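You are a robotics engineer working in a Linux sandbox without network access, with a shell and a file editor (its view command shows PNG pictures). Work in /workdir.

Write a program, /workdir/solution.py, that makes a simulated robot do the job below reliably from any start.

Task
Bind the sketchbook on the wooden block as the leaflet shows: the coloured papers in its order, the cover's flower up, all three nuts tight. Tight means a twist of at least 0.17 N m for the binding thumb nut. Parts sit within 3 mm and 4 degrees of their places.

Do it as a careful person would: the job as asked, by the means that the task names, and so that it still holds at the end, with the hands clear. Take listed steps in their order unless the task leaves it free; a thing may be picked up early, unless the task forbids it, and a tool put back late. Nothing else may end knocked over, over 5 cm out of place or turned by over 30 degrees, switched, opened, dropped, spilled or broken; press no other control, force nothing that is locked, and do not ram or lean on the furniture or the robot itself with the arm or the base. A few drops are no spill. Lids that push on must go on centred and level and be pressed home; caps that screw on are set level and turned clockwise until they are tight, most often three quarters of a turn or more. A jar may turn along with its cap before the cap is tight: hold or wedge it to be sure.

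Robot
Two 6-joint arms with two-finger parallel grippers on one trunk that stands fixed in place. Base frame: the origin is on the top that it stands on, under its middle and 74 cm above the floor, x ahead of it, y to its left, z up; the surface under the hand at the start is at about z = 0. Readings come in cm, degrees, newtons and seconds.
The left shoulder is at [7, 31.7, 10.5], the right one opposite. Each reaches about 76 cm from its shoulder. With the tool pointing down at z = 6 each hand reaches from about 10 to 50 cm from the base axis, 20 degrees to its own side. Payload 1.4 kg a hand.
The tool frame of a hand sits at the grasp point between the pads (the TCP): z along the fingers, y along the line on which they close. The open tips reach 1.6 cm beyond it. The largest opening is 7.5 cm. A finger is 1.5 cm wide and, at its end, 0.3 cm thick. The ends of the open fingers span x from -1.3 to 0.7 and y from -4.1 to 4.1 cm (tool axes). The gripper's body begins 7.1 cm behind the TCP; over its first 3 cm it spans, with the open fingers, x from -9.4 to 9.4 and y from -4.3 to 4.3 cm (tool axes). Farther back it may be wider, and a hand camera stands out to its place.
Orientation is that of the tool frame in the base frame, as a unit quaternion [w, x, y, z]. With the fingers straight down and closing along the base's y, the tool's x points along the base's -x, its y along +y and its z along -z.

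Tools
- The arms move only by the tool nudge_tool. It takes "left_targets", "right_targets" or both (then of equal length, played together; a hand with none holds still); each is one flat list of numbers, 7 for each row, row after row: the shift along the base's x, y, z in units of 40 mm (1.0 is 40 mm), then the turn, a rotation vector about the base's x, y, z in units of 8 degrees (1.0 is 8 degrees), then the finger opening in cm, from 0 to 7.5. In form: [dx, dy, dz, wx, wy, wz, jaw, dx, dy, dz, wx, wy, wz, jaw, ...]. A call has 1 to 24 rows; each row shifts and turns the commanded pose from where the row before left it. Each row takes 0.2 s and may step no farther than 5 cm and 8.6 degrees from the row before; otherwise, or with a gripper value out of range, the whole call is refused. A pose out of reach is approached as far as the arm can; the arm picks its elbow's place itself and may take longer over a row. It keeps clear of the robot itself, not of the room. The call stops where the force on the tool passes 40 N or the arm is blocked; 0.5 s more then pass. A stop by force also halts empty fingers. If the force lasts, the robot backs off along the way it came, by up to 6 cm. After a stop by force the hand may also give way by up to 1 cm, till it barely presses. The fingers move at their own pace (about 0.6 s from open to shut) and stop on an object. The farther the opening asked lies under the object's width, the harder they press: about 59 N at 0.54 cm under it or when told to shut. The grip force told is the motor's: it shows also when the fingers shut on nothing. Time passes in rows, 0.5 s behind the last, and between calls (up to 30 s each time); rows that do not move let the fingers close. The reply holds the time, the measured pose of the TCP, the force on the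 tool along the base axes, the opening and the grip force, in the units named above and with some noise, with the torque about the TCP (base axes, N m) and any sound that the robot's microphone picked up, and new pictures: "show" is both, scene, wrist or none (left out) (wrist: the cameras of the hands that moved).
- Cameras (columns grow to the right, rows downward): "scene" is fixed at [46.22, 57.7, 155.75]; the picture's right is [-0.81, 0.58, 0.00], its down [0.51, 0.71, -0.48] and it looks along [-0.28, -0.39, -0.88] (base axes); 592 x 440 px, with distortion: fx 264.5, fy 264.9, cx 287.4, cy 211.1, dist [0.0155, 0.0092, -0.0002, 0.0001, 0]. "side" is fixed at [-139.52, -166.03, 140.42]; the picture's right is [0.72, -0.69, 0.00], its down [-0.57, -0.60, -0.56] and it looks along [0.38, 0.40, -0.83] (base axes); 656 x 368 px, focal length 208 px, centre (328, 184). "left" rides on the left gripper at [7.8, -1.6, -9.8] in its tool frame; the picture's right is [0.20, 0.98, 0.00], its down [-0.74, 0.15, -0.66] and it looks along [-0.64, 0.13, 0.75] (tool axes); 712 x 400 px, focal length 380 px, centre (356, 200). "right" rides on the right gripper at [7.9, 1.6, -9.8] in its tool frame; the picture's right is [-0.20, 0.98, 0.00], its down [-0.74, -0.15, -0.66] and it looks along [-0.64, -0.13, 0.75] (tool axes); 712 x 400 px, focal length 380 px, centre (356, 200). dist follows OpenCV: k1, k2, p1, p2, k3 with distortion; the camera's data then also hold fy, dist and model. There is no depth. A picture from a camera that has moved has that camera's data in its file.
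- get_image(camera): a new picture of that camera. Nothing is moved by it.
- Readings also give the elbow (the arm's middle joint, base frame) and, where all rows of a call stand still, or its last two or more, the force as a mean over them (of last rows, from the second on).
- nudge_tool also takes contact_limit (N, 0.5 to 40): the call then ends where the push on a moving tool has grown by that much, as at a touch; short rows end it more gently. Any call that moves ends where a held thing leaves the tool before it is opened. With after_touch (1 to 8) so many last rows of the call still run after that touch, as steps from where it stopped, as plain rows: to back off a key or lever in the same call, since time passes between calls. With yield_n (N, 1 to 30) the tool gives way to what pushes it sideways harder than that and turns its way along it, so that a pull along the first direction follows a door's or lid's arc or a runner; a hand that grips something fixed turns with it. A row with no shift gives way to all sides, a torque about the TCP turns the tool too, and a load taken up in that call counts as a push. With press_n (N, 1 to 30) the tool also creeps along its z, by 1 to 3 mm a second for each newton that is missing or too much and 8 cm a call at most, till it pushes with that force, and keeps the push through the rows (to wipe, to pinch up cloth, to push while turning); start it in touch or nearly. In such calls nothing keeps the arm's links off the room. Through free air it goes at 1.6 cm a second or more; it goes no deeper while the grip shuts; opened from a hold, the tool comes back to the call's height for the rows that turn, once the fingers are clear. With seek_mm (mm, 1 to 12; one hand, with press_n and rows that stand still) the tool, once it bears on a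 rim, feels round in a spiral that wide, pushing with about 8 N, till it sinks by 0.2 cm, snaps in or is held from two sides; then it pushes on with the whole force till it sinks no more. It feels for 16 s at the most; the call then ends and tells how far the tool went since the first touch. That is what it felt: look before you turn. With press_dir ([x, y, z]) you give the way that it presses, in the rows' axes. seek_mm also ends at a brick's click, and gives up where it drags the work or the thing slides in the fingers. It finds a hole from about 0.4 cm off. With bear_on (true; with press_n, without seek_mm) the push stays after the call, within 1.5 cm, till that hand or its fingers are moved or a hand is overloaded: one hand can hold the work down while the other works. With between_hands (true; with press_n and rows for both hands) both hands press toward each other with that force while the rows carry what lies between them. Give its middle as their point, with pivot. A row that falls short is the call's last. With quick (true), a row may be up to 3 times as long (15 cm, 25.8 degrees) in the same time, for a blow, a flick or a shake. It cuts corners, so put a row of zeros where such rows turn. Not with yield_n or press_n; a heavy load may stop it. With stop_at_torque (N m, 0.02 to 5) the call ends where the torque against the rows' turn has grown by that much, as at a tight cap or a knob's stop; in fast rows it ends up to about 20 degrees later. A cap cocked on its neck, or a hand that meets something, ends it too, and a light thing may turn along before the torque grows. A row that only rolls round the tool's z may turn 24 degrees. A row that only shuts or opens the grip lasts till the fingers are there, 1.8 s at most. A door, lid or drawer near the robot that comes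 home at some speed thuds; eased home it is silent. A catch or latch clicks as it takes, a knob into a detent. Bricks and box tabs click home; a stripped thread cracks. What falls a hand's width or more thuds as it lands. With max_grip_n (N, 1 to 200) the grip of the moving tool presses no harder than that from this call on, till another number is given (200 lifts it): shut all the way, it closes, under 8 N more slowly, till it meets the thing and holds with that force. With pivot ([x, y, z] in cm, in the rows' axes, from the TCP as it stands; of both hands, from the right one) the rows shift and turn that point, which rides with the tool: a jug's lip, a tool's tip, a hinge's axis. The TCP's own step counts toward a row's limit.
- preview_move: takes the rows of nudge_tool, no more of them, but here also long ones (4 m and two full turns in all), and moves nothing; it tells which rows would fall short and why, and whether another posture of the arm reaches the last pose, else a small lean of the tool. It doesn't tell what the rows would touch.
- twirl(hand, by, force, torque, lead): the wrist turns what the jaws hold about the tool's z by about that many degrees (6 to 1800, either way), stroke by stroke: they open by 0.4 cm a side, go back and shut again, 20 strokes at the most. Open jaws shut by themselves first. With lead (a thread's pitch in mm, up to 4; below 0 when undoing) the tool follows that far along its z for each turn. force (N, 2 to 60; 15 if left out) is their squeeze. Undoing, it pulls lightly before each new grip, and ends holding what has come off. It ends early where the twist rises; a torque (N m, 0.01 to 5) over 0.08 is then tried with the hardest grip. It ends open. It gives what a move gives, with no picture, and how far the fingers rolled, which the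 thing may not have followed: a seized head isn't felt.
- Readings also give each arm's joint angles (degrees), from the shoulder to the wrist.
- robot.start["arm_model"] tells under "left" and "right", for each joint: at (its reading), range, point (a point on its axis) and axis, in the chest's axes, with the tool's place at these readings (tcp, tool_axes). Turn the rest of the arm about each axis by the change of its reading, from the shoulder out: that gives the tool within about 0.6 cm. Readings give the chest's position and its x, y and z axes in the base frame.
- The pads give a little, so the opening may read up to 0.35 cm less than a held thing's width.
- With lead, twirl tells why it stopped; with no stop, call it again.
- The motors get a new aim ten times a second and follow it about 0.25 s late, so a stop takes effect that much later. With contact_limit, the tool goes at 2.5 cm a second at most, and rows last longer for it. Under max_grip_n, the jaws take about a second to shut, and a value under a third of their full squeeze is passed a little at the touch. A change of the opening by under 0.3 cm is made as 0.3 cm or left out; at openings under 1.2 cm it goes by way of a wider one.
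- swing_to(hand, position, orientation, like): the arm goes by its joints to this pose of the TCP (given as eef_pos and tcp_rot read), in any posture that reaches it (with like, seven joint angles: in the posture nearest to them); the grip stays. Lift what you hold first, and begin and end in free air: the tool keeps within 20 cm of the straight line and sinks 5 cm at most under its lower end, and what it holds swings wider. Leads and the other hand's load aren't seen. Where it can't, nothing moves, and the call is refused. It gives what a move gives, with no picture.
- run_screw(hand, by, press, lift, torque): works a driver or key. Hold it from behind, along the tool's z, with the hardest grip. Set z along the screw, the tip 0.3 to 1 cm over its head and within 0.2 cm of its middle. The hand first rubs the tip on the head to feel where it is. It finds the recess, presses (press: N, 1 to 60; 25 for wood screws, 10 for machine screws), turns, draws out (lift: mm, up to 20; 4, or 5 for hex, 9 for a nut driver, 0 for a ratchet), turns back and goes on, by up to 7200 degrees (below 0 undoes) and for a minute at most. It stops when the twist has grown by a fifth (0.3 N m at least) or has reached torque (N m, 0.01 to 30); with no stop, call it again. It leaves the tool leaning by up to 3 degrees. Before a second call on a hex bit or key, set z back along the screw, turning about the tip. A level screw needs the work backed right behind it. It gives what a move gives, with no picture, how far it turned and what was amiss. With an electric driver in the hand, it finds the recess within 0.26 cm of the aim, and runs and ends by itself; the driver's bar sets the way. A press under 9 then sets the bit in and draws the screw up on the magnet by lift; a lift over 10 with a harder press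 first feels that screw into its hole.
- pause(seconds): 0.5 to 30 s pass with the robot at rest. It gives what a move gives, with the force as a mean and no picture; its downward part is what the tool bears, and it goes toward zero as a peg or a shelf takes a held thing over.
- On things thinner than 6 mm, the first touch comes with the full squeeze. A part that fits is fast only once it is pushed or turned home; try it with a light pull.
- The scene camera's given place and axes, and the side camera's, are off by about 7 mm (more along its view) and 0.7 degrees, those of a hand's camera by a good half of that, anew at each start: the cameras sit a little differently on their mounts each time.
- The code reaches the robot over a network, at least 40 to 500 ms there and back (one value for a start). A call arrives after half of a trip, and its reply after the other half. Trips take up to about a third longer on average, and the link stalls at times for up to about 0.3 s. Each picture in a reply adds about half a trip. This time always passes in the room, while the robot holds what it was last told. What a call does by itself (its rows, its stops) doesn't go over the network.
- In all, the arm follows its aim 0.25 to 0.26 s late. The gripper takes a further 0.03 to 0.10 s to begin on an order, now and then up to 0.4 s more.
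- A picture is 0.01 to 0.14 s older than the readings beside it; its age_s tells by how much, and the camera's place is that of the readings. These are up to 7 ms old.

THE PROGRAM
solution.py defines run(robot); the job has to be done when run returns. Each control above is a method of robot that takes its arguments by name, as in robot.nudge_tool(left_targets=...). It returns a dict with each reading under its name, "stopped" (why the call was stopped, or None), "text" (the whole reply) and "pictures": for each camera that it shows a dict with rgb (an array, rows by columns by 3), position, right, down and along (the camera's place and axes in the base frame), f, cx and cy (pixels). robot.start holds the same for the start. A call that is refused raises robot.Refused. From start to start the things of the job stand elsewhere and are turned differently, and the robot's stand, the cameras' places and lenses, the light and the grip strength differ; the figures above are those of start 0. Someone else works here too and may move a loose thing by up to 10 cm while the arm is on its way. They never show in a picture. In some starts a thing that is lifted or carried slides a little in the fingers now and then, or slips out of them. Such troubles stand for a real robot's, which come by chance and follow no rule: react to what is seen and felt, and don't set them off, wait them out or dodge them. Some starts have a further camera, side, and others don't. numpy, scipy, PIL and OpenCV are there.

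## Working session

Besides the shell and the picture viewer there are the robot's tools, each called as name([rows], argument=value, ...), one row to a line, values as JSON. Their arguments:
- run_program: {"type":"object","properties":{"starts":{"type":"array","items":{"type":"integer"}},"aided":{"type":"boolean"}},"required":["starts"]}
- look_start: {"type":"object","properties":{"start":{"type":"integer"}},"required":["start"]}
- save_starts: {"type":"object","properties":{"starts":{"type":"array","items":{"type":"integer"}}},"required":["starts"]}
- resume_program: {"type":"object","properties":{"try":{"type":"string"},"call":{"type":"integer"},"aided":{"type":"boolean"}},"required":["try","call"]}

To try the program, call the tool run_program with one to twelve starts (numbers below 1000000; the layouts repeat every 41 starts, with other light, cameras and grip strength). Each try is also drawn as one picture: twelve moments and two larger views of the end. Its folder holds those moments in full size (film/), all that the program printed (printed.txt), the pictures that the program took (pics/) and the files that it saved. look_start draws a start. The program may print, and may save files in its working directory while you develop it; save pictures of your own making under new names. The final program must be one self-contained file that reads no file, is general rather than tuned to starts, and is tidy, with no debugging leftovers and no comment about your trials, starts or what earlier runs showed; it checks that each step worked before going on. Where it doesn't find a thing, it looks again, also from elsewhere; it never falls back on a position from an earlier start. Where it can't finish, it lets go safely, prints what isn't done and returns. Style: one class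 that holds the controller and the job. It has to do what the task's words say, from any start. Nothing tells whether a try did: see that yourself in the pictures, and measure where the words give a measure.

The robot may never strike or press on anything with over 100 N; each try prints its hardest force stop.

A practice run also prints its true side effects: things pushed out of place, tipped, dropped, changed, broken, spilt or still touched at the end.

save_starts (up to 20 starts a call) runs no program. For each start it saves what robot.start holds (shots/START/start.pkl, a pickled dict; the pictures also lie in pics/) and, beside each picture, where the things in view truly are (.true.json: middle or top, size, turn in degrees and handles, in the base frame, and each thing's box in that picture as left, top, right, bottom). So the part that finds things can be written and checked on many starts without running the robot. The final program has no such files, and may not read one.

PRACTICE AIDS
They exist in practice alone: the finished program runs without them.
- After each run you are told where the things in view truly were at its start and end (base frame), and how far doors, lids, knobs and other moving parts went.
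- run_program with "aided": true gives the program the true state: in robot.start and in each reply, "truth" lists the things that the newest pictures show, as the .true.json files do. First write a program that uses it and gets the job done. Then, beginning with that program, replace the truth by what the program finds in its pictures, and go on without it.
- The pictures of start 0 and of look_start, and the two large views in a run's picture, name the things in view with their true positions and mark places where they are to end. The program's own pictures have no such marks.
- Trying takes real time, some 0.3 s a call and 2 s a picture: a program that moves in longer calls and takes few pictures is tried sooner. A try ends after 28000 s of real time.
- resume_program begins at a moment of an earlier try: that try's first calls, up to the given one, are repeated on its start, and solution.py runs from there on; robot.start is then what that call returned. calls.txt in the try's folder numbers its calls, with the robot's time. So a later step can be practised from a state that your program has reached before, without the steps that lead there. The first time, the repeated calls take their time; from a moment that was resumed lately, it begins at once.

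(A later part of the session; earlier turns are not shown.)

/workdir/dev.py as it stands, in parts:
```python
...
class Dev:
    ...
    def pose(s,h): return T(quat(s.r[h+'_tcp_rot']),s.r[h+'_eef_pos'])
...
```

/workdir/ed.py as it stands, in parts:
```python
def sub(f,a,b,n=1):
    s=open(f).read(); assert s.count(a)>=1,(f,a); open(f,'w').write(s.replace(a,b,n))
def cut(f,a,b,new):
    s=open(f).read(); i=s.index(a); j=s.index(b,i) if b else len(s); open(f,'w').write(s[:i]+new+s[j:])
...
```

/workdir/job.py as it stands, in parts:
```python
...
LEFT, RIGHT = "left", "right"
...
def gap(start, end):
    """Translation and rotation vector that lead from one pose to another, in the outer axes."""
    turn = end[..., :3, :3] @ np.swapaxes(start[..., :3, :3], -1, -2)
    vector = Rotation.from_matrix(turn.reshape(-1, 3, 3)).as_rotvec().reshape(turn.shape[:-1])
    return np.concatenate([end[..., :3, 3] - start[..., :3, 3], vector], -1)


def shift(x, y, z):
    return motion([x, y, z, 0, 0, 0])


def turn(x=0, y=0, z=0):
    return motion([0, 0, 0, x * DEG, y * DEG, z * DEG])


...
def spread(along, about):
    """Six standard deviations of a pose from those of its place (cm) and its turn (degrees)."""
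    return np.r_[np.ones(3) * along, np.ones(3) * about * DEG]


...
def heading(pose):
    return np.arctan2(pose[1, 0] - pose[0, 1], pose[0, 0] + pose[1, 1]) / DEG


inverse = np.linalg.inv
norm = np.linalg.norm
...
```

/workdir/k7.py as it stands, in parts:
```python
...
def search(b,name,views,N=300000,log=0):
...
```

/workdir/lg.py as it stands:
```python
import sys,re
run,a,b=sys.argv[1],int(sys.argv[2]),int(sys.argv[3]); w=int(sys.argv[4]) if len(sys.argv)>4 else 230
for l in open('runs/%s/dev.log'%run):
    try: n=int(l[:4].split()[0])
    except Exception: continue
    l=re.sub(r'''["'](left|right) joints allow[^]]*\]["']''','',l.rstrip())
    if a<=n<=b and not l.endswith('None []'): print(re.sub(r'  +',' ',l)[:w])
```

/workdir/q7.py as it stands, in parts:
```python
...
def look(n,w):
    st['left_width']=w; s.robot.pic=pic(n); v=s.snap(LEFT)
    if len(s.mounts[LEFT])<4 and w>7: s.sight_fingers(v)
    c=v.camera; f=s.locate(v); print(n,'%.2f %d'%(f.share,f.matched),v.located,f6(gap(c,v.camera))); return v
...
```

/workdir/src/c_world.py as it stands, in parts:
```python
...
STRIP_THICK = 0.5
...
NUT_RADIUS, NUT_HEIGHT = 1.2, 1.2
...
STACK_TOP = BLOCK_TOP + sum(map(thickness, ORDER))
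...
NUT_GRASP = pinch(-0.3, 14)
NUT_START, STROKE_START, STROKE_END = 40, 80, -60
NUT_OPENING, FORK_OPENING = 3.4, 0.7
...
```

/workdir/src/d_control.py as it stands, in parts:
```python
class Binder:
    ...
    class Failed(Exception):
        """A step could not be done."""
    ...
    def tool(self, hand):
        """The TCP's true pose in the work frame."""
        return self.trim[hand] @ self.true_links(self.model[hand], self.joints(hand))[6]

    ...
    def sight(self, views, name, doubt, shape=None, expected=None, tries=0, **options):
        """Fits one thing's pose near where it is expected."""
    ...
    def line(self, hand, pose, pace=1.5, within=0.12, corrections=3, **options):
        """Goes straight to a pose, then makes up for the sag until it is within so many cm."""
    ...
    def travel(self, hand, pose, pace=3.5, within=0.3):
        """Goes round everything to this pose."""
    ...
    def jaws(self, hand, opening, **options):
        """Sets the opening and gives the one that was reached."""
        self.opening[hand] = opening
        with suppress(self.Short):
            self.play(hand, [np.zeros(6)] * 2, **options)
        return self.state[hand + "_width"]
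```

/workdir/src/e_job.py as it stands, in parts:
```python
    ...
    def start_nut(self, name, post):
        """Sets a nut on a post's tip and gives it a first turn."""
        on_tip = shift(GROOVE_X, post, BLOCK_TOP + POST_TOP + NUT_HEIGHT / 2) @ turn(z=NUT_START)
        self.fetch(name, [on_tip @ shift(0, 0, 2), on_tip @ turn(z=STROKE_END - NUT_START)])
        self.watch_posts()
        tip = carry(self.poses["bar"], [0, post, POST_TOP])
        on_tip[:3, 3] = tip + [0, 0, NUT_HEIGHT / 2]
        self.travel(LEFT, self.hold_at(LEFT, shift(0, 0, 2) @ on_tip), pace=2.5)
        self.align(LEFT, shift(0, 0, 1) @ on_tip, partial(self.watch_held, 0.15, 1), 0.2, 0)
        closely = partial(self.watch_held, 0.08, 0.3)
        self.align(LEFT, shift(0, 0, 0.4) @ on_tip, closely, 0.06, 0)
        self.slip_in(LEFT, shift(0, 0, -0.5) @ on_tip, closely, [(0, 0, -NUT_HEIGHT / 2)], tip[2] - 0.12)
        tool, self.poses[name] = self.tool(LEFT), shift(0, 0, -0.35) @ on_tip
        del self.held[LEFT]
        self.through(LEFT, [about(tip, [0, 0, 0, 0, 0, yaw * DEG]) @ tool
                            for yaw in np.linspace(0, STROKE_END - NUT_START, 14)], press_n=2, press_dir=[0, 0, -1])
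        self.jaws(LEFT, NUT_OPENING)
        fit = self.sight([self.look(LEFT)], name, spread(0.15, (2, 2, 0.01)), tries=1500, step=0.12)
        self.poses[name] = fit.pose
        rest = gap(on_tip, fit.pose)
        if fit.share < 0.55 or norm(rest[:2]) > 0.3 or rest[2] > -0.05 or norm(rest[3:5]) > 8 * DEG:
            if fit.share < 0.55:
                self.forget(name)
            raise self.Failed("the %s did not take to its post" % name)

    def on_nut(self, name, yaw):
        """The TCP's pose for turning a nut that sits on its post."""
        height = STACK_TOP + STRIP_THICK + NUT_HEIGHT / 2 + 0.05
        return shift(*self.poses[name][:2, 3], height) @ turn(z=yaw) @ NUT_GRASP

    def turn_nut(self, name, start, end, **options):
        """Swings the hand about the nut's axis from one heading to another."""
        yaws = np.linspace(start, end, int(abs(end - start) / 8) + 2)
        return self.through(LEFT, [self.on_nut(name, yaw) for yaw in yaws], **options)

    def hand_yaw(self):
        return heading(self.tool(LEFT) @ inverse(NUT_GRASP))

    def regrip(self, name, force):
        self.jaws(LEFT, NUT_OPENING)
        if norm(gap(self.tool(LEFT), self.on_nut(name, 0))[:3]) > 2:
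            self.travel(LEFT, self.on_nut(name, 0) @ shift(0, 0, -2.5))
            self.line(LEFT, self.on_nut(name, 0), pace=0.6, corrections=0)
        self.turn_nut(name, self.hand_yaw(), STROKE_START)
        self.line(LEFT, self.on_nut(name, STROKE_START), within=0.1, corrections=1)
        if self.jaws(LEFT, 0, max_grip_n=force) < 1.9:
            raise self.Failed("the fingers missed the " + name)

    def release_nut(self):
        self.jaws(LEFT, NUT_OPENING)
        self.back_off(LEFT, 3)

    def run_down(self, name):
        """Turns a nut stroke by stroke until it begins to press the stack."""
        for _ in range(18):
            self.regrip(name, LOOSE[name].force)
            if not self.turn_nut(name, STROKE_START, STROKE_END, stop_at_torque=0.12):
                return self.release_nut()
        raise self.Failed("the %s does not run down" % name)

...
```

View /workdir/m.png

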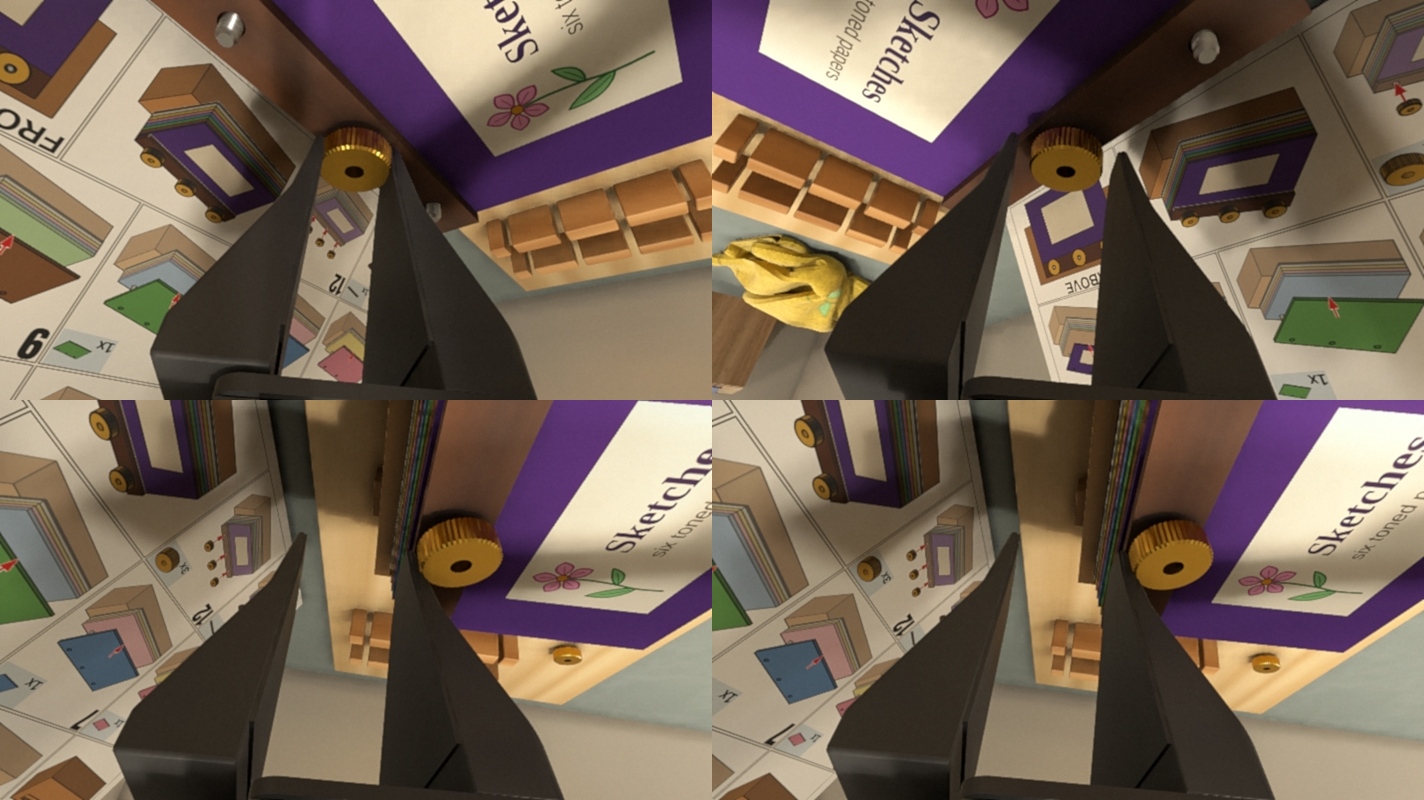

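```bash
cd /workdir && cp job.py solution.py && cat src/c_world.py
```

```text
# The hands, in their tool frames.

FINGER_EDGES = np.array([[[0.60, 0.25, 1.50], [0.58, 0.64, -0.60]], [[0.60, 0.69, -1.12], [0.60, 1.78, -3.72]],
                         [[-0.65, -0.04, 1.39], [-4.65, 0.19, -3.02]], [[0.46, 0.01, 1.57], [0.51, 0.20, 1.61]]])
FINGER_SECTIONS = np.array([[1.6, -0.65, 0.62, 0.25], [-0.8, -2.6, 0.62, 0.68], [-4.8, -6.4, 0.7, 2.3],
                            [-6.5, -9.0, 1.1, 2.5]])  # z, x from, x to, thickness
FINGERTIP = 1.6
WIDEST = 7.5


def finger_edges(opening):
    return [stroke(*((edge + [0, opening / 2, 0]) * [1, side, 1])) for side in (-1, 1) for edge in FINGER_EDGES]


def hand_hulls(opening):
    """Convex pieces that together cover the hand in its own camera."""
    hulls = [np.array([(x, y, z) for x in (-3, 1.1) for y in (-4.6, 4.6) for z in (-6.3, -8)])]
    for side in (-1, 1):
        for pair in zip(FINGER_SECTIONS, FINGER_SECTIONS[1:]):
            hulls.append(np.array([(x, side * (opening / 2 + y), z)
                                   for z, back, front, thick in pair for x in (back, front) for y in (0, thick)]))
    return hulls


def hand_balls(hand, opening):
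    """Balls (centre, radius) that stand for the hand in clearance checks."""
    balls = [(*MOUNT[hand][:3, 3] * t + [0, 0, -10.6 + 9.79 * t], radius)
             for t, radius in ((0.3, 1), (0.5, 1), (0.7, 1), (1, 2))]
    balls += [(x, y, -8.7, 1.7) for x in (-7.8, -5.4, -3, -0.6) for y in (-2.8, 0, 2.8)]
    balls += [(-4.41, 0, -12, 3.2), (-4.41, 0, -16, 4)]
    for z in (1.45, 0.7, 0, -0.8, -1.7, -2.7, -3.8, -5, -6.2):
        back, front, thick = (np.interp(-z, -FINGER_SECTIONS[:, 0], FINGER_SECTIONS[:, k]) for k in (1, 2, 3))
        for x in np.linspace(back + thick / 2, front - thick / 2, int((front - back) / 1.5) + 2):
            balls += [(x, side * (opening + thick) / 2, z, thick / 2) for side in (-1, 1)]
    return np.array(balls)


def shape_balls(shape):
    balls = []
    for kind, pose, size in shape:
        if kind in ("box", "rod"):
            grid = np.meshgrid(*[np.linspace(-half, half, int(half) + 1) if half >= 1 else [0] for half in size])
            balls += [(*point, max(size.min(), 0.3)) for point in carry(pose, np.stack(grid, -1).reshape(-1, 3))]
    return np.array(balls)


# Balls (link, centre, radius) that stand for an arm, its fixed base, and the camera mast in the base frame.
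FOOT_BALLS = ([(0, (-0.3, 0, z), 5.25) for z in (-8.5, -6, -3.5, -1, 1.5)]
              + [(1, (0, 0, 0), 4.5), (1, (0, 0, 3.3), 3.9)])
UPPER_BALLS = [(1, (0, 0, z), 3.6) for z in np.linspace(6.6, 26.4, 7)]
ARM_BALLS = (FOOT_BALLS + UPPER_BALLS + [(2, (-4, 0, 2), 7)] + [(2, (-6, 0, z), 4) for z in (8, 12, 16, 20)]
             + [(3, (0, 0, z), 3.8) for z in (0, 4)] + [(3, (-7.3, 0, 7.4), 4.2)])
ARM_BASE = [box((0, 0, -7.4), (7.2, 19.4, 6.2))]
MAST = [box((0, 0, 50), (5, 5, 100)), box((0, 0, 3), (13, 13, 6))]


# The binding kit. Holes and posts lie along y. A part's origin is its middle; the bar's is on top of its plate.

BOARD_TOP, BLOCK_TOP = 0.9, 5.9
PITCH = 5.2
POSTS = (0, PITCH, -PITCH)
HOLE_RADIUS = 0.35
GROOVE_X = 2.7
BAR_THICK, POST_TOP = 0.4, 4.7
SHEET_WIDTH, SHEET_LENGTH, SHEET_HOLES = 11.8, 14.8, 4.8
STRIP_THICK = 0.5
NUTS = ("nut 1", "nut 2", "nut 3")
NUT_RADIUS, NUT_HEIGHT = 1.2, 1.2
RACK_Y = 25.5
STRIP_REST = shift(-15.5, -27, 2.15)
# The covers and papers in the leaflet's order, each with its tint against the mean of all eight.
TINTS = {"back cover": (-0.22, -0.20, -0.07), "white paper": (0.00, 0.07, 0.14), "yellow paper": (0.30, 0.24, -0.41),
         "pink paper": (0.14, -0.13, 0.13), "blue paper": (-0.18, 0.08, 0.40), "green paper": (-0.21, 0.18, -0.15),
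         "brown paper": (0.15, -0.10, -0.31), "front cover": (0.04, -0.14, 0.28)}
ORDER = tuple(TINTS)
# The racks' slots as (x, side of the board); the first and the last are the narrow ones for the covers.
SLOTS = ((-3.2, -1), (-7.2, -1), (0.8, -1), (4.8, -1), (-3.2, 1), (0.8, 1), (4.8, 1), (-7.2, 1))


def thickness(sheet):
    return 0.3 if "cover" in sheet else 0.5


STACK_TOP = BLOCK_TOP + sum(map(thickness, ORDER))


def slot_pose(x, side):
    """A sheet upright in the rack, holes down."""
    return axes((0, 0, -1), (0, -side, 0), (-side, 0, 0), (x, side * RACK_Y, BOARD_TOP + SHEET_WIDTH / 2))


def sheet_shape(thick):
    return [box((0, 0, 0), (SHEET_WIDTH, SHEET_LENGTH, thick))]


def holes(x, thick):
    return [ring((x, y, thick / 2), HOLE_RADIUS) for y in POSTS]


def sheet_points(step):
    x, y = np.meshgrid(np.arange(-5, 5.1, step), np.arange(-6, 6.1, step))
    return np.c_[x.ravel(), y.ravel(), 0 * x.ravel()]


def tint(colours):
    """The mean logarithm of red, green and blue, with most of the brightness taken out."""
    logs = np.log(colours + 10)
    return logs.mean(0) - 0.7 * logs.mean()


def right_way_round(view, name, pose):
    """A seen sheet's pose, turned so that its holes are on the +x side and the cover's flower is on the +z face."""
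    def colours(pose, spots):
        face = np.sign(carry(inverse(pose), view.camera[:3, 3])[2]) * thickness(name) / 2
        return lookup(view.image, project(view, carry(pose, np.array(spots) + [0, 0, face])))

    def holed(pose):
        patches = colours(pose, [sheet_points(1) / 10 + [SHEET_HOLES, y, 0] for y in POSTS])
        plain = np.median(patches, 1, keepdims=True)
        return np.median(np.percentile(norm(patches - plain, axis=2) / (norm(plain, axis=2) + 30), 85, axis=1))

    pose = max((pose, pose @ turn(z=180)), key=holed)
    if name != "front cover":
        return pose
    label = np.median(colours(pose, [sheet_points(1) / 2])[..., 1])
    margin = np.median(colours(pose, [[(x, y, 0) for x in range(-5, 5) for y in (-6.5, 6.5)]])[..., 1])
    facing = carry(inverse(pose), view.camera[:3, 3])[2] > 0
    return pose if facing == (label > 2 * margin + 5) else pose @ turn(x=180)


def board_shape():
    shape = [box((-6, 0, BOARD_TOP / 2), (30, 80, BOARD_TOP))]
    for side in (-1, 1):
        shape += [box((-4.85, side * 6.8, 1.4), (0.6, 2.8, 1)), box((0, side * 9.5, 1.4), (3.2, 0.9, 1)),
                  box((-15.5, -27 + side * 2.75, 1.4), (5, 1, 1))]
        faces = sorted(x + a * (thickness(name) / 2 + 0.1)
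                       for name, (x, rack) in zip(ORDER, SLOTS) if rack == side for a in (-1, 1))
        ends = np.reshape([faces[0] - 1.25, *faces, faces[-1] + 1.25], (-1, 2))
        shape += [box(((a + b) / 2, side * RACK_Y + y, 2.4), (b - a, 1.5, 3)) for a, b in ends for y in (-2.7, 2.7)]
    return shape


GROOVE_CORNERS = [np.array([GROOVE_X + a * 0.88, b * 7.08, BLOCK_TOP]) for a, b in ((1, 1), (1, -1), (-1, -1), (-1, 1))]
BLOCK = [box((0, 0, 3.4), (9, 18, 5))] + [stroke(GROOVE_CORNERS[k - 1], GROOVE_CORNERS[k]) for k in range(4)]
TIPS = [ring((0, y, POST_TOP), 0.22) for y in POSTS]
BAR = [box((0, 0, -0.16), (1.58, 13.92, 0.32))] + [rod((0, y, 2.275), 0.3, 4.55) for y in POSTS] + TIPS
STRIP = [box((0, 0, 0), (2.2, SHEET_LENGTH, STRIP_THICK))] + holes(0, STRIP_THICK)
NUT = [rod((0, 0, 0.14), NUT_RADIUS, 0.72), ring((0, 0, NUT_HEIGHT / 2), 0.32)]
NUT_FROM_AFAR = [rod((0, 0, 0.16), 1.15, 0.88), ring((0, 0, NUT_HEIGHT / 2), 0.3)]
SEAT = shift(GROOVE_X, 0, BLOCK_TOP - 0.02)
FINISHED = [box((GROOVE_X - SHEET_HOLES, 0, 8), (SHEET_WIDTH + 2, SHEET_LENGTH + 2, 4.5))] + placed(SEAT, BAR)


# Where loose parts may lie.

def floor_spots(step, apart_from_board=0):
    """A grid of places on the board and on the table round it."""
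    x, y = (part.ravel() for part in np.meshgrid(np.arange(-32, 13, step), np.arange(-45, 48, step)))
    outside = np.maximum(np.abs(x + 6) - 15, np.abs(y) - 40)
    return np.c_[x, y, BOARD_TOP * (outside <= 0)][(outside <= 0) | (outside > apart_from_board)]


def fallen_sheets(place, random, count=300000):
    """Poses in which a sheet may lie or lean round the place of its fall; many have only tipped over in the rack."""
    poses, tipped = any_turns(count, random), count // 6
    poses[:, :2, 3] = random.normal(place[:2], 7, (count, 2))
    poses[:tipped] = (motion(random.normal(np.r_[place, 0, 0, 0], spread((6, 3, 0), 6), (tipped, 6)))
                      @ motion(random.uniform(0, np.pi, (tipped, 1)) * [0, 0, 0, 0, 1, 0]))
    poses[:, 2, 3] = np.abs(poses[:, 2, :2]) @ [SHEET_WIDTH / 2, SHEET_LENGTH / 2] + random.uniform(0, 4.5, count)
    poses[::8, 2, 3] += random.uniform(0, 9, len(poses[::8]))
    return poses


def resting_ways(name):
    """Pairs of the poses in which a part can rest and the places at which it can do so."""
    if name == "bar":
        return [([turn(z=yaw) @ shift(0, 0, BAR_THICK) for yaw in range(0, 180, 6)], floor_spots(0.7)),
                ([turn(z=yaw) @ shift(-2, 0, 0.8) @ turn(y=96) for yaw in range(0, 360, 6)], floor_spots(0.7))]
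    if name == "strip":
        return [([np.eye(4)], STRIP_REST[None, :3, 3]),
                ([turn(z=yaw) @ shift(0, 0, STRIP_THICK / 2) for yaw in range(0, 180, 6)], floor_spots(0.7))]
    cover = np.array([(x, y, STACK_TOP) for x in np.arange(-8, 2, 0.25) for y in np.arange(-7.5, 7.5, 0.25)])
    ways = [([shift(0, 0, NUT_HEIGHT / 2)], np.vstack([floor_spots(0.25, 0.8), cover]))]
    for yaw, out, half in ((0, 15, 40), (90, 40, 15), (180, 15, 40), (270, 40, 15)):
        x, y = (part.ravel() for part in np.meshgrid(out + np.arange(0.5, 1.3, 0.25), np.arange(-half, half, 0.25)))
        ways.append(([turn(z=yaw) @ shift(0, 0, height) @ turn(y=tilt) for height, tilt in ((0.85, 27), (1.1, 53))],
                     carry(shift(-6, 0, 0) @ turn(z=yaw), np.c_[x, y, 0 * x])))
    return ways


# The table, the cloth beside the board, the walls to the left and behind, and the leaflet's stand.
KEEP_OUT = [box((0, 0, -10), (300, 300, 20)), box((6, -62, 4), (44, 40, 8)), box((0, 56.5, 40), (200, 20, 100)),
            box((36, 0, 40), (20, 200, 100))] + placed(shift(10.5, 0, 0) @ turn(y=19), [box((5, 0, 14), (10, 46, 30))])
GROUND = [KEEP_OUT[0], board_shape()[0]]


# Postures and grasps.

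SURVEY = {LEFT: ([20, 0, 82, 85, -40, -90], [45, 0, 82, 85, -40, -90], [70, 0, 82, 85, -40, -90],
                 [100, 20, 70, 85, -50, -85], [90, -20, 110, 80, -35, -65], [80, -5, 80, 85, -20, -65],
                 [-5, 0, 82, 85, -40, -90], [-30, 10, 70, 80, -20, -95], [-30, -20, 102, 80, 0, -30],
                 [-20, -20, 102, 85, 40, 90], [15, 10, 72, 85, 40, 90], [30, -20, 102, 75, 0, 30]),
          RIGHT: ([60, 25, 50, 85, 40, 90], [45, 15, 67, 85, 40, 90], [60, 20, 62, 70, 0, 0],
                  [70, 20, 62, 85, -40, -90], [76, 38, 74, 2, -50, 105])}
PARKED = {LEFT: [60, -15, 92, 75, 0, 0], RIGHT: [5, -25, 120, 15, 0, 90]}
APPROACH = 5.5
SHEET_OPENING = 2.6
WATCH = shift(1, 0, 38) @ turn(z=232) @ turn(x=172) @ turn(y=-15)


def edge_pinch(x, y, angle, flip=0):
    """A grasp of a sheet with the fingers along its faces."""
    return shift(x, y, 0) @ turn(z=angle) @ axes((0, 1, 0), (0, 0, 1), (1, 0, 0)) @ turn(z=flip)


def edge_pinches():
    """(cost, grasp, how deep its TCP lies in the sheet) all round a sheet."""
    pinches, balls = [], hand_balls(LEFT, SHEET_OPENING)
    for side, (out, across) in zip((0, 90, 180, 270), 2 * [(SHEET_WIDTH, SHEET_LENGTH), (SHEET_LENGTH, SHEET_WIDTH)]):
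        for along, slant, depth, flip in product(np.linspace(0.4 - across / 2, across / 2 - 0.4, 9), range(-45, 46, 15),
                                                 (1.3, 0.5, -0.2, -0.65), (0, 180)):
            grasp = turn(z=side) @ edge_pinch(-out / 2, along, slant, flip) @ shift(0, 0, depth)
            if (abs(along + (depth + 1) * np.sin(slant * DEG)) < across / 2 - 0.8
                    and (distances(sheet_shape(0.5), carry(grasp, balls[:, :3])) - balls[:, 3]).min() > 0.6):
                pinches.append((abs(slant) / 90 + (1.3 - depth) / 2, grasp, depth))
    return pinches


def scoop(pose, grasp, depth, pitch, leeway):
    """For a hand that points down more steeply than a sheet lies: the grasp that puts its lower finger under the
    edge, and the sheet's pose once that edge is raised until the sheet lies along the fingers."""
    up = np.sign((pose @ grasp)[2, 1]) * np.sign(pitch)
    entry = grasp @ shift(0, 0, -depth) @ turn(x=up * pitch) @ shift(0, up * leeway, depth)
    far = np.sign(grasp[:3, 2].round(2)) * [SHEET_WIDTH / 2, SHEET_LENGTH / 2, 0]
    return entry, about(far, np.r_[0, 0, 0, up * pitch * DEG * grasp[:3, 0]])


def off_sheet(grasp):
    """The open hand's pose after it has left the sheet over the nearest edge."""
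    x, y = grasp[:2, 3]
    return (shift(0, 5 * np.sign(y), 0) if abs(y) > SHEET_LENGTH / 2 - 2.5 else shift(5 * np.sign(x), 0, 0)) @ grasp


SHEET_GRASP = {LEFT: edge_pinch(-4.3, 5.8, -35), RIGHT: edge_pinch(-4.5, -6.3, 22)}
EDGE_PINCHES = edge_pinches()
HANDOVER = shift(5, -22, 27) @ turn(z=12) @ turn(y=10) @ turn(x=-5)
MEETINGS = any_turns(12000, np.random.default_rng(0))
MEETINGS[:, :3, 3] = np.random.default_rng(1).uniform((-10, -42, 24), (8, -18, 42), (len(MEETINGS), 3))


def pinch(height, lean, yaw=0, along=0):
    """A grasp from above with the fingertips at this height in the part, leaning about their closing line."""
    return shift(0, along, height) @ turn(z=yaw) @ DOWN @ turn(y=-lean) @ shift(0, 0, -FINGERTIP)


NUT_GRASP = pinch(-0.3, 14)
NUT_START, STROKE_START, STROKE_END = 40, 80, -60
NUT_OPENING, FORK_OPENING = 3.4, 0.7
SPARE_PLACES = [(x, y) for x in (-17, -14) for y in range(-9, 25, 3)]

# Per loose part: jaw opening, width and force of the grip, half its width and the depth of its underside, the turns
# that leave it the same, how far it may lean when put down, and (cost, grasp) for fitting it and for only moving it.
LOOSE = {
    "bar": SimpleNamespace(
        opening=2.6, width=0.6, force=200, half=0.8, under=BAR_THICK, turns=(0, 180), leans=(0, -6, 6, -12, 12),
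        fitting=[(abs(yaw) / 40 + abs(lean - 5) / 20, pinch(1.8, lean, yaw))
                 for yaw in range(-60, 61, 20) for lean in range(-15, 36, 10)],
        moving=[(abs(lean) / 40 + back, pinch(0.9, lean) @ shift(0, 0, -back))
                for lean in range(-60, 61, 5) for back in (0, 0.15, 0.3)]),
    "strip": SimpleNamespace(
        opening=3.8, width=2.2, force=200, half=1.1, under=STRIP_THICK / 2, turns=(0, 180), leans=(0,), moving=[],
        fitting=[(abs(lean - 10) / 20 + 9 * (height + 0.15), pinch(height, lean, -90 * side, -1.3 * side))
                 for side in (-1, 1) for lean in (-10, 0, 10, 20) for height in (-0.15, -0.05)]),
    "nut": SimpleNamespace(
        opening=4.0, width=2.4, force=25, half=NUT_RADIUS, under=NUT_HEIGHT / 2, turns=range(-180, 180, 10),
        leans=(0, -10, 10, -20, 20, -30, 30),
        fitting=[(abs(lean - 14) / 8, pinch(-0.3, lean)) for lean in (0, 7, 14, 21)],
        moving=[(abs(lean) / 20 + 3 * back + abs(side) / 5, turn(x=side) @ pinch(-0.3, lean) @ shift(0, 0, -back))
                for lean in range(-60, 61, 10) for back in (0, 0.25, 0.5) for side in range(-20, 21, 10)])}
LOOSE.update({name: LOOSE["nut"] for name in NUTS})
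```

```bash
cd /workdir; ls -d runs/030*; r=$(ls -d runs/030* | head -1); grep -n MARK $r/dev.log | tail -12; n=$(grep "MARK spine\|MARK lay_strip" $r/dev.log | awk '{print $1}'); python3 lg.py $(basename $r) $((n+25)) $((n+110)) 170
```

```text
runs/030_start111
runs/030_start115
runs/030_start118
runs/030_start119
runs/030_start120
runs/030_start121
runs/030_start123
runs/030_start124
runs/030_start125
runs/030_start126
runs/030_start127
runs/030_start96
456:435 MARK brown paper t 770.2
504:484 MARK front cover t 846.3
562:529 MARK lay_strip t 899.7
594:556 MARK nut 1 t 943.5
653:620 MARK nut 1 t 1087.3
700:656 MARK nut 2 t 1135.8
764:722 MARK nut 2 t 1291.9
825:772 MARK nut 3 t 1359.0
889:839 MARK nut 3 t 1515.4
938:888 MARK nut 1 t 1566.8
975:926 MARK nut 2 t 1609.2
998:949 MARK nut 3 t 1634.3
554 through left 14 err [0.04 -0.05 -0.04 | -0.29 -0.16 0.47] F[3. 0. 7.] T[-0.09 0.03 0.03] w2.16 g 22.8
555 jaws left 3.4 F[-1. -0. 1.] T[-0.02 0.04 0. ] w3.36 g 0.0
556 locate left 0.96 539 [0.03 -0.03 0.02 | 0.08 0.26 0.04]
556 sight nut 1 0.92 109 at [2.74 -0.08 10.83 | -0.04 -0.06 40.00] d [0.01 -0.02 -0.00 | -0.02 -0.07 -0.00] truth [ 2.7 -0.1 10.8] y-38 t0
556 MARK nut 1 t 943.5
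557 jaws left 3.4 F[-2. -1. -1.] T[0. 0.03 0.04] w3.36 g 0.0
558 through left 19 err [0.09 -0.01 -0.34 | -0.18 -0.52 -0.57] F[2. 0. 1.] T[-0.04 0.03 -0.03] w3.36 g 0.0
559 line left [ 2.67 -0.46 11.9 ] err [-0.00 0.01 0.09 | 0.02 -0.09 -0.18] F[-3. -1. -2.] T[ 0. -0.01 -0.01] w3.36 room 9
560 jaws left 0 F[ 1. -1. 0.] T[-0.01 -0.03 -0.01] w2.16 g 22.9
561 through left 19 err [0.02 -0.04 -0.01 | -0.00 -0.16 0.48] F[-4. -0. -1.] T[ 0.1 -0.02 0.09] w2.16 g 22.7
562 jaws left 3.4 F[-1. 0. -0.] T[-0.02 -0.02 0.01] w3.36 g 0.0
563 through left 19 err [0.02 -0.08 0.16 | -0.14 -0.06 -0.34] F[-3. 0. -1.] T[-0.01 -0.04 -0.03] w3.36 g 0.0
564 line left [ 2.67 -0.46 11.9 ] err [-0.03 -0.00 0.06 | 0.10 -0.04 -0.00] F[-0. -0. 0.] T[-0.01 -0.01 -0.02] w3.36 room 9
565 jaws left 0 F[-1. 0. -1.] T[ 0.01 -0.03 0.02] w2.16 g 21.4
566 through left 19 err [0.02 -0.07 -0.16 | -0.10 -0.12 0.41] F[-4. -2. -0.] T[ 0.04 -0.02 0.02] w2.16 g 21.2
567 jaws left 3.4 F[-2. -1. -1.] T[-0.02 0.01 0.05] w3.36 g 0.1
568 through left 19 err [-0.00 0.07 -0.08 | 0.27 -0.17 -0.43] F[-2. 0. -0.] T[-0.02 -0.01 -0.01] w3.36 g 0.0
569 line left [ 2.67 -0.46 11.9 ] err [0.03 0.02 -0.01 | 0.10 -0.02 -0.16] F[-4. -1. -2.] T[ 0.02 0. -0.01] w3.36 room 9
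570 jaws left 0 F[4. 0. 4.] T[0. 0.02 0.03] w2.16 g 22.4
571 through left 19 err [0.02 -0.11 0.01 | 0.09 -0.22 0.50] F[-4. -1. -0.] T[ 0.04 -0.02 0.02] w2.16 g 22.7
572 jaws left 3.4 F[1. 0. 0.] T[ 0.02 -0.01 0.02] w3.36 g 0.0
573 through left 19 err [0.06 -0.01 0.04 | -0.02 0.20 -0.55] F[-2. 0. 0.] T[-0.03 0. -0.01] w3.36 g 0.1
575 line left [ 2.67 -0.46 11.9 ] err [0.10 -0.00 0.13 | -0.09 -0.19 0.06] F[-1. 1. 0.] T[-0.05 -0.02 0.01] w3.36 room 9
576 jaws left 0 F[-2. -0. -0.] T[-0.03 -0.06 -0.02] w2.16 g 22.4
577 through left 19 err [-0.00 -0.03 -0.05 | -0.08 0.05 0.97] F[-1. -1. 0.] T[ 0.12 -0.01 0.05] w2.16 g 22.6
578 jaws left 3.4 F[-2. -0. -1.] T[-0.01 -0.01 0.02] w3.36 g 0.0
579 through left 19 err [0.13 -0.00 0.15 | 0.02 -0.20 -0.61] F[-2. -0. -1.] T[ 0.01 -0.01 -0.06] w3.36 g 0.1
581 line left [ 2.67 -0.46 11.9 ] err [-0.01 0.04 0.01 | -0.07 -0.03 0.08] F[-1. -0. -1.] T[-0.01 -0.02 -0.03] w3.36 room 9
582 jaws left 0 F[3. 0. 2.] T[-0.04 0.06 0.06] w2.16 g 22.4
583 through left 19 err [0.02 -0.04 -0.02 | -0.03 -0.02 0.37] F[-2. -1. 0.] T[-0.06 -0.03 0.03] w2.16 g 22.4
584 jaws left 3.4 F[ 1. 0. -0.] T[0.01 0. 0.03] w3.36 g 0.1
585 through left 19 err [-0.05 -0.01 0.15 | 0.05 0.08 -0.24] F[0. 0. 0.] T[ 0. 0.01 -0.01] w3.36 g 0.0
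587 line left [ 2.67 -0.46 11.9 ] err [0.04 0.01 -0.06 | -0.04 0.14 0.02] F[-3. -1. -1.] T[ 0. -0.02 -0.03] w3.36 room 9
588 jaws left 0 F[2. 0. 3.] T[-0.09 0.03 0.01] w2.16 g 22.2
589 through left 19 err [0.03 -0.09 -0.06 | -0.50 0.15 0.67] F[-4. -0. -0.] T[ 0.05 -0.04 0.04] w2.16 g 21.8
590 jaws left 3.4 F[-2. -1. -0.] T[ 0.03 -0.03 0. ] w3.36 g 0.1
591 through left 19 err [0.13 -0.07 0.00 | 0.08 -0.45 -0.64] F[-2. -0. -1.] T[ 0.01 0.01 -0.01] w3.36 g 0.1
593 line left [ 2.67 -0.46 11.9 ] err [-0.07 -0.04 -0.06 | 0.03 0.05 0.01] F[2. 0. 1.] T[-0.01 0.01 0.01] w3.36 room 9
594 jaws left 0 F[-2. 0. 0.] T[-0.01 0.03 -0.02] w2.16 g 22.6
595 through left 19 err [0.03 -0.01 -0.06 | 0.13 0.02 0.38] F[-3. -2. -1.] T[ 0.1 -0.01 0.06] w2.16 g 23.2
596 jaws left 3.4 F[-1. -0. 0.] T[-0.02 0.03 0.03] w3.36 g 0.0
597 through left 19 err [0.03 -0.01 0.06 | -0.08 -0.29 -0.53] F[ 1. -0. 0.] T[-0.03 -0.02 0. ] w3.36 g 0.1
598 line left [ 2.67 -0.46 11.9 ] err [-0.03 -0.02 0.03 | 0.04 0.21 0.03] F[-4. -0. -2.] T[-0.04 0. -0.03] w3.36 room 9
599 jaws left 0 F[3. 1. 3.] T[0.03 0.04 0. ] w2.16 g 23.1
600 through left 19 err [0.00 -0.06 -0.08 | -0.12 -0.46 1.02] F[-2. -1. -0.] T[0.08 0.09 0.08] w2.16 g 22.5
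601 jaws left 3.4 F[ 0. -0. -0.] T[ 0.02 -0.02 -0.02] w3.36 g 0.0
602 through left 19 err [0.03 -0.02 0.02 | -0.04 -0.10 -0.76] F[-3. 0. -1.] T[ 0. -0.02 -0.01] w3.36 g 0.0
604 line left [ 2.67 -0.46 11.9 ] err [-0.03 0.01 -0.10 | 0.12 0.24 0.36] F[2. 0. 1.] T[ 0. 0.01 -0.01] w3.36 room 9
605 jaws left 0 F[-1. 0. -0.] T[0.02 0.05 0.01] w2.21 g 21.8
606 through left 19 err [-0.00 -0.02 -0.11 | -0.20 0.13 1.21] F[-3. -1. -0.] T[-0.04 0.09 0.09] w2.16 g 22.2
607 jaws left 3.4 F[-2. -0. -1.] T[0.02 0. 0.02] w3.36 g 0.1
608 through left 19 err [0.07 -0.01 0.02 | 0.21 0.08 -0.40] F[-1. 0. -2.] T[-0.04 -0.02 -0.02] w3.36 g 0.1
610 line left [ 2.67 -0.46 11.9 ] err [-0.06 0.11 -0.03 | -0.06 -0.04 0.15] F[3. 0. 1.] T[ 0. 0.08 -0.04] w3.36 room 9
611 jaws left 0 F[-0. 0. 0.] T[ 0. 0.02 -0.06] w2.21 g 22.1
612 through left 19 err [0.05 -0.08 0.05 | -0.36 0.09 1.20] F[3. 0. 3.] T[-0.02 0.05 0.13] w2.16 g 21.5
613 jaws left 3.4 F[-3. -1. -1.] T[-0.03 0. 0.01] w3.36 g 0.1
614 through left 19 err [0.04 0.02 0.15 | -0.09 -0.45 -0.56] F[-2. 1. -1.] T[-0.03 -0.05 -0.02] w3.36 g 0.2
616 line left [ 2.67 -0.46 11.9 ] err [-0.01 -0.02 -0.06 | -0.04 0.14 0.02] F[-1. -0. -0.] T[-0.05 -0.01 -0.01] w3.36 room 9
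617 jaws left 0 F[ 4. -0. 2.] T[-0.01 0.11 -0.04] w2.18 g 21.9
618 !! nudge_tool stopped in row 9 (left hand): the torque grew by the amount asked; the commanded pose is now the measured one []
618 through left 19 err [-0.01 -0.45 -0.10 | -0.06 -0.59 85.98] F[-2. -0. 0.] T[ 0.14 0.05 -0.05] w2.16 g 22.2
619 jaws left 3.4 F[-1. 0. -1.] T[-0.01 0. -0.03] w3.36 g 0.1
620 step left [-0.68 -0.33 2.90 | 0.00 0.00 0.00] went [-0.70 -0.38 2.80 | -0.07 0.11 0.23] F[ 1. 0. -2.] T[-0.01 -0.03 -0.01] w3.36
620 MARK nut 1 t 1087.3
621 jaws left 4.0 F[2. 1. 0.] T[ 0. -0.03 0. ] w3.95 g 0.1
621 route left 1 vias to [ 29. 33. 71. 85. -18. 112.] 0.1s
623 locate left 0.77 384 [0.04 0.14 0.12 | 0.22 -0.01 0.05]
623 sight nut 2 0.94 68 at [0.43 11.96 1.55 | -0.03 -0.02 -80.00] d [0.04 0.04 0.04 | -0.04 0.00 0.00] truth [ 2.7 0. 10.5] y3 t0 [ 0.4 11.9 1.5] y142 t0
624 line left [ 0.19 13.31 4.79] err [-0.10 0.08 -0.05 | -0.03 -0.01 -0.47] F[2. 1. 1.] T[-0.03 0.08 -0.01] w3.95 room 6
625 locate left 0.87 216 [-0.03 0.06 -0.07 | -0.01 0.02 0.01]
625 sight nut 2 0.97 70 at [0.41 12.00 1.58 | -0.04 -0.16 -80.00] d [-0.01 0.04 0.04 | -0.08 -0.09 0.00] truth [ 0.4 11.9 1.5] y142 t0
629 line left [ 0.31 12.57 2.78] err [-0.06 -0.01 0.06 | -0.01 0.04 0.04] F[ 2. 7. 12.] T[-1.05 0.29 -0.27] w3.95 room 8
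630 jaws left 0 F[-2. 3. 7.] T[-0.48 -0.06 -0.17] w2.30 g 21.1
631 step left [0.00 0.00 4.00 | 0.00 0.00 0.00] went [0.65 0.11 3.52 | 0.45 -0.99 0.18] F[-0. -1. -2.] T[ 0.03 0.02 -0.01] w2.30
631 route left 1 vias to [ 27. 1. 86. 68. -23. -101.] 0.5s
634 locate left 0.79 312 [-0.01 0.10 0.08 | -0.02 -0.07 0.11]
634 sight bar 1.00 23 at [2.73 -0.15 5.88 | 0.00 0.00 0.05] d [0.03 -0.15 -0.00 | 0.00 0.00 0.05] truth [ 2.7 -0.1 8.1] y90 t0
634 route left 0 vias to [ 11. 18. 80. 65. 10. -26.] 0.0s
636 locate left 0.87 492 [0.05 0.04 -0.02 | -0.15 -0.06 0.14]
636 sight nut 2 0.95 41 at [2.91 4.52 13.12 | -0.97 0.82 40.42] d [0.31 -0.41 -0.01 | -0.49 -0.08 0.01] truth [ 2.7 -0.1 10.5] y2 t0 [ 3. 4.6 13. ] y-99 t2
637 step left [-0.19 0.51 -0.95 | 1.14 -0.42 -0.46] went [-0.10 0.42 -1.04 | 1.27 -0.14 -0.52] F[4. 1. 1.] T[-0.04 0.01 -0.01] w2.30
638 locate left 0.86 481 [0.01 -0.09 -0.08 | 0.06 -0.04 -0.13]
638 sight nut 2 1.00 42 at [2.85 4.81 12.02 | -0.10 0.24 39.79] d [0.00 -0.05 -0.01 | -0.34 -0.07 0.00] truth [ 2.7 -0.1 10.5] y2 t0 [ 2.9 4.9 11.9] y-100 t0
639 step left [-0.13 0.22 0.16 | 0.18 -0.18 0.21] went [-0.15 0.20 0.15 | 0.25 -0.42 0.13] F[-2. -1. -2.] T[-0.04 -0.02 0.01] w2.30
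```

```bash
cd /workdir && cat > q8.py <<'E'
import glob,re,sys,numpy as np
first=[];back=[];fwd=[];ln=[]
for r in sorted(glob.glob('runs/%s*/dev.log'%sys.argv[1])):
    L=open(r).read().split('\n'); on=False; fresh=False
    for l in L:
        if 'MARK lay_strip' in l or len(sys.argv)>2: on=True
        if not on: continue
        m=re.search(r'through left (\d+) err \[([^|]*)\|.* w([\d.]+)',l)
        if m:
            e=[float(x) for x in m[2].split()]; n=int(m[1]); w=float(m[3])
            if n==14 and w<3: fresh=True
            elif w>3: (first if fresh else back).append(e); fresh=False
            elif n==19: fwd.append(e)
        m=re.search(r'line left \[[^]]* 11\.9 *\] err \[([^|]*)\|',l)
        if m: ln.append([float(x) for x in m[1].split()])
for k,a in (('first',first),('back',back),('fwd',fwd),('line',ln)):
    a=np.array(a); print(k,len(a),'z pct',np.percentile(a[:,2],[0,2,10,50,90,98,100]).round(2),'xy',np.percentile(np.hypot(a[:,0],a[:,1]),[50,90,100]).round(2))
E
python3 q8.py 030
```

```text
first 36 z pct [-0.34 -0.32 -0.29 -0.12  0.11  0.41  0.46] xy [0.21 0.56 0.71]
back 435 z pct [-0.27 -0.12 -0.08  0.01  0.13  0.18  0.28] xy [0.08 0.16 0.4 ]
fwd 416 z pct [-0.23 -0.19 -0.13 -0.06  0.03  0.08  0.11] xy [0.11 0.22 0.76]
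line 508 z pct [-0.21 -0.13 -0.08 -0.01  0.06  0.16  0.27] xy [0.06 0.13 0.33]
```

```bash
cd /workdir && cp -r src src_v8b 2>/dev/null; python3 - <<'E'
from ed import *
sub(C,"NUT_START, STROKE_START, STROKE_END = 40, 80, -60\n","NUT_SEAT = STACK_TOP + STRIP_THICK + NUT_HEIGHT / 2\nNUT_START, STROKE_START, STROKE_END = 40, 80, -60\n")
sub(E,'''            raise self.Failed("the %s did not take to its post" % name)

    def on_nut(self, name, yaw):
        """The TCP's pose for turning a nut that sits on its post."""
        height = STACK_TOP + STRIP_THICK + NUT_HEIGHT / 2 + 0.05
        return shift(*self.poses[name][:2, 3], height) @ turn(z=yaw) @ NUT_GRASP
''','''            raise self.Failed("the %s did not take to its post" % name)
        self.poses[name] = shift(*fit.pose[:2, 3], NUT_SEAT + 0.2)

    def on_nut(self, name, yaw):
        """The TCP's pose for turning a nut that sits on its post."""
        return shift(*self.poses[name][:3, 3]) @ turn(z=yaw) @ NUT_GRASP
''')
cut(E,'    def hand_yaw(self):','    def release_nut(self):','''    def regrip(self, name, force):
        """Swings the open fingers back, high enough to clear the strip's edges, and shuts them on the nut."""
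        self.jaws(LEFT, NUT_OPENING)
        yaw = heading(self.tool(LEFT) @ inverse(NUT_GRASP))
        if norm(gap(self.tool(LEFT), self.on_nut(name, yaw))[:3]) > 2:
            yaw = 0
            self.travel(LEFT, self.on_nut(name, yaw) @ shift(0, 0, -2.5))
            fit = self.sight([self.look(LEFT)], name, spread(0.15, (2, 2, 0.01)), tries=1500, step=0.12)
            if fit.share > 0.7:
                self.poses[name][:2, 3] = fit.pose[:2, 3]
        self.line(LEFT, shift(0, 0, 0.6) @ self.on_nut(name, yaw), pace=0.6, corrections=0)
        self.turn_nut(name, yaw, STROKE_START)
        self.line(LEFT, self.on_nut(name, STROKE_START), pace=0.4, within=0.1, corrections=2)
        if self.jaws(LEFT, 0, max_grip_n=force) < 1.9:
            self.release_nut()
            raise self.Failed("the fingers missed the " + name)

''')
sub(E,'''            if not self.turn_nut(name, STROKE_START, STROKE_END, stop_at_torque=0.12):
                return self.release_nut()''','''            if not self.turn_nut(name, STROKE_START, STROKE_END, stop_at_torque=0.12):
                self.poses[name][2, 3] = NUT_SEAT + 0.05
                return self.release_nut()''')
E
sh build.sh; grep -n "hand_yaw" src/*.py; sed -n '/def on_nut/,/# The whole job/p' src/e_job.py; cat devtools.py | head -30
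```

```text
    def on_nut(self, name, yaw):
        """The TCP's pose for turning a nut that sits on its post."""
        return shift(*self.poses[name][:3, 3]) @ turn(z=yaw) @ NUT_GRASP

    def turn_nut(self, name, start, end, **options):
        """Swings the hand about the nut's axis from one heading to another."""
        yaws = np.linspace(start, end, int(abs(end - start) / 8) + 2)
        return self.through(LEFT, [self.on_nut(name, yaw) for yaw in yaws], **options)

    def regrip(self, name, force):
        """Swings the open fingers back, high enough to clear the strip's edges, and shuts them on the nut."""
        self.jaws(LEFT, NUT_OPENING)
        yaw = heading(self.tool(LEFT) @ inverse(NUT_GRASP))
        if norm(gap(self.tool(LEFT), self.on_nut(name, yaw))[:3]) > 2:
            yaw = 0
            self.travel(LEFT, self.on_nut(name, yaw) @ shift(0, 0, -2.5))
            fit = self.sight([self.look(LEFT)], name, spread(0.15, (2, 2, 0.01)), tries=1500, step=0.12)
            if fit.share > 0.7:
                self.poses[name][:2, 3] = fit.pose[:2, 3]
        self.line(LEFT, shift(0, 0, 0.6) @ self.on_nut(name, yaw), pace=0.6, corrections=0)
        self.turn_nut(name, yaw, STROKE_START)
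        self.line(LEFT, self.on_nut(name, STROKE_START), pace=0.4, within=0.1, corrections=2)
        if self.jaws(LEFT, 0, max_grip_n=force) < 1.9:
            self.release_nut()
            raise self.Failed("the fingers missed the " + name)

    def release_nut(self):
        self.jaws(LEFT, NUT_OPENING)
        self.back_off(LEFT, 3)

    def run_down(self, name):
        """Turns a nut stroke by stroke until it begins to press the stack."""
        for _ in range(18):
            self.regrip(name, LOOSE[name].force)
            if not self.turn_nut(name, STROKE_START, STROKE_END, stop_at_torque=0.12):
                self.poses[name][2, 3] = NUT_SEAT + 0.05
                return self.release_nut()
        raise self.Failed("the %s does not run down" % name)

    def tighten(self, name):
        """Turns a nut on in small steps until it is hard on its seat, well beyond the twist that is asked for."""
        for twist in (0.55, 0.55, 0.55, 0.55, 0.45, 0.35):
            self.regrip(name, 50)
            for yaw in range(STROKE_START, STROKE_END, -7):
                self.turn_nut(name, yaw, yaw - 7)
                if self.state["left_ft_torque"][2] > twist:
                    return self.release_nut()
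        raise self.Failed("the %s does not come tight" % name)

    # The whole job.
import job, numpy as np, cv2
from job import *
np.set_printoptions(precision=2,suppress=True,linewidth=170)
def f6(x): return '[%s | %s]'%(' '.join('%.2f'%v for v in x[:3]),' '.join('%.2f'%v for v in x[3:]/DEG))
def overlay(view,shape,pose=np.eye(4),others=(),s=1,step=.4,im=None,mask=True):
    if im is None:
        im=(255*(view.rgb[:,:,::-1]/255.)**.75).astype(np.uint8)
        if mask: im[view.free==0]=im[view.free==0]*[1,.75,.75]+[0,0,0]
        im=cv2.resize(im,None,fx=s,fy=s,interpolation=cv2.INTER_CUBIC)
    P,D=seen_edges(view,shape,pose,list(others),step)
    if len(P):
        u,n,_=edge_geometry(view,pose,P,D,np.zeros(3)); o,w=nearby_edges(view,u,n,2); g=((np.abs(o)<1)&(w>.2)).any(1)
        for p,k in zip(u,g): cv2.circle(im,(int((p[0]+.5)*s),int((p[1]+.5)*s)),1 if s>1 else 1,(0,255,0) if k else (0,0,255),-1)
    return im
class Fake:
    def __init__(s,start): s.start=start; s.pic=None
    def get_image(s,camera): return {'pictures':{camera:s.pic}}
import pickle,glob
def loadview(run,n):
    d=pickle.load(open('/workdir/runs/%s/views/%04d.pkl'%(run,n),'rb')); v=SimpleNamespace(**d['view'])
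    v.rgb=cv2.imread(picfile(run,n))[:,:,::-1].copy()
    v.image=cv2.GaussianBlur(v.rgb.astype(np.float32),(0,0),.6); v.distances=None; v.free=np.unpackbits(d['free']).reshape(400,712); v.poses=d['poses']; v.truth=d['truth']; v.model=d['model']
    return v

import os
def picfile(run,n):
    R='/workdir/runs/%s/'%run; vs=sorted(int(f[:4]) for f in os.listdir(R+'views'))
    ps=sorted((f for f in os.listdir(R+'pics') if f.endswith('png') and not f.startswith('000')),key=lambda f:int(f.split('_')[0]))
    ps=ps[len(ps)-len(vs):] if len(ps)>len(vs) else ps
    return R+'pics/'+ps[vs.index(n)]
```

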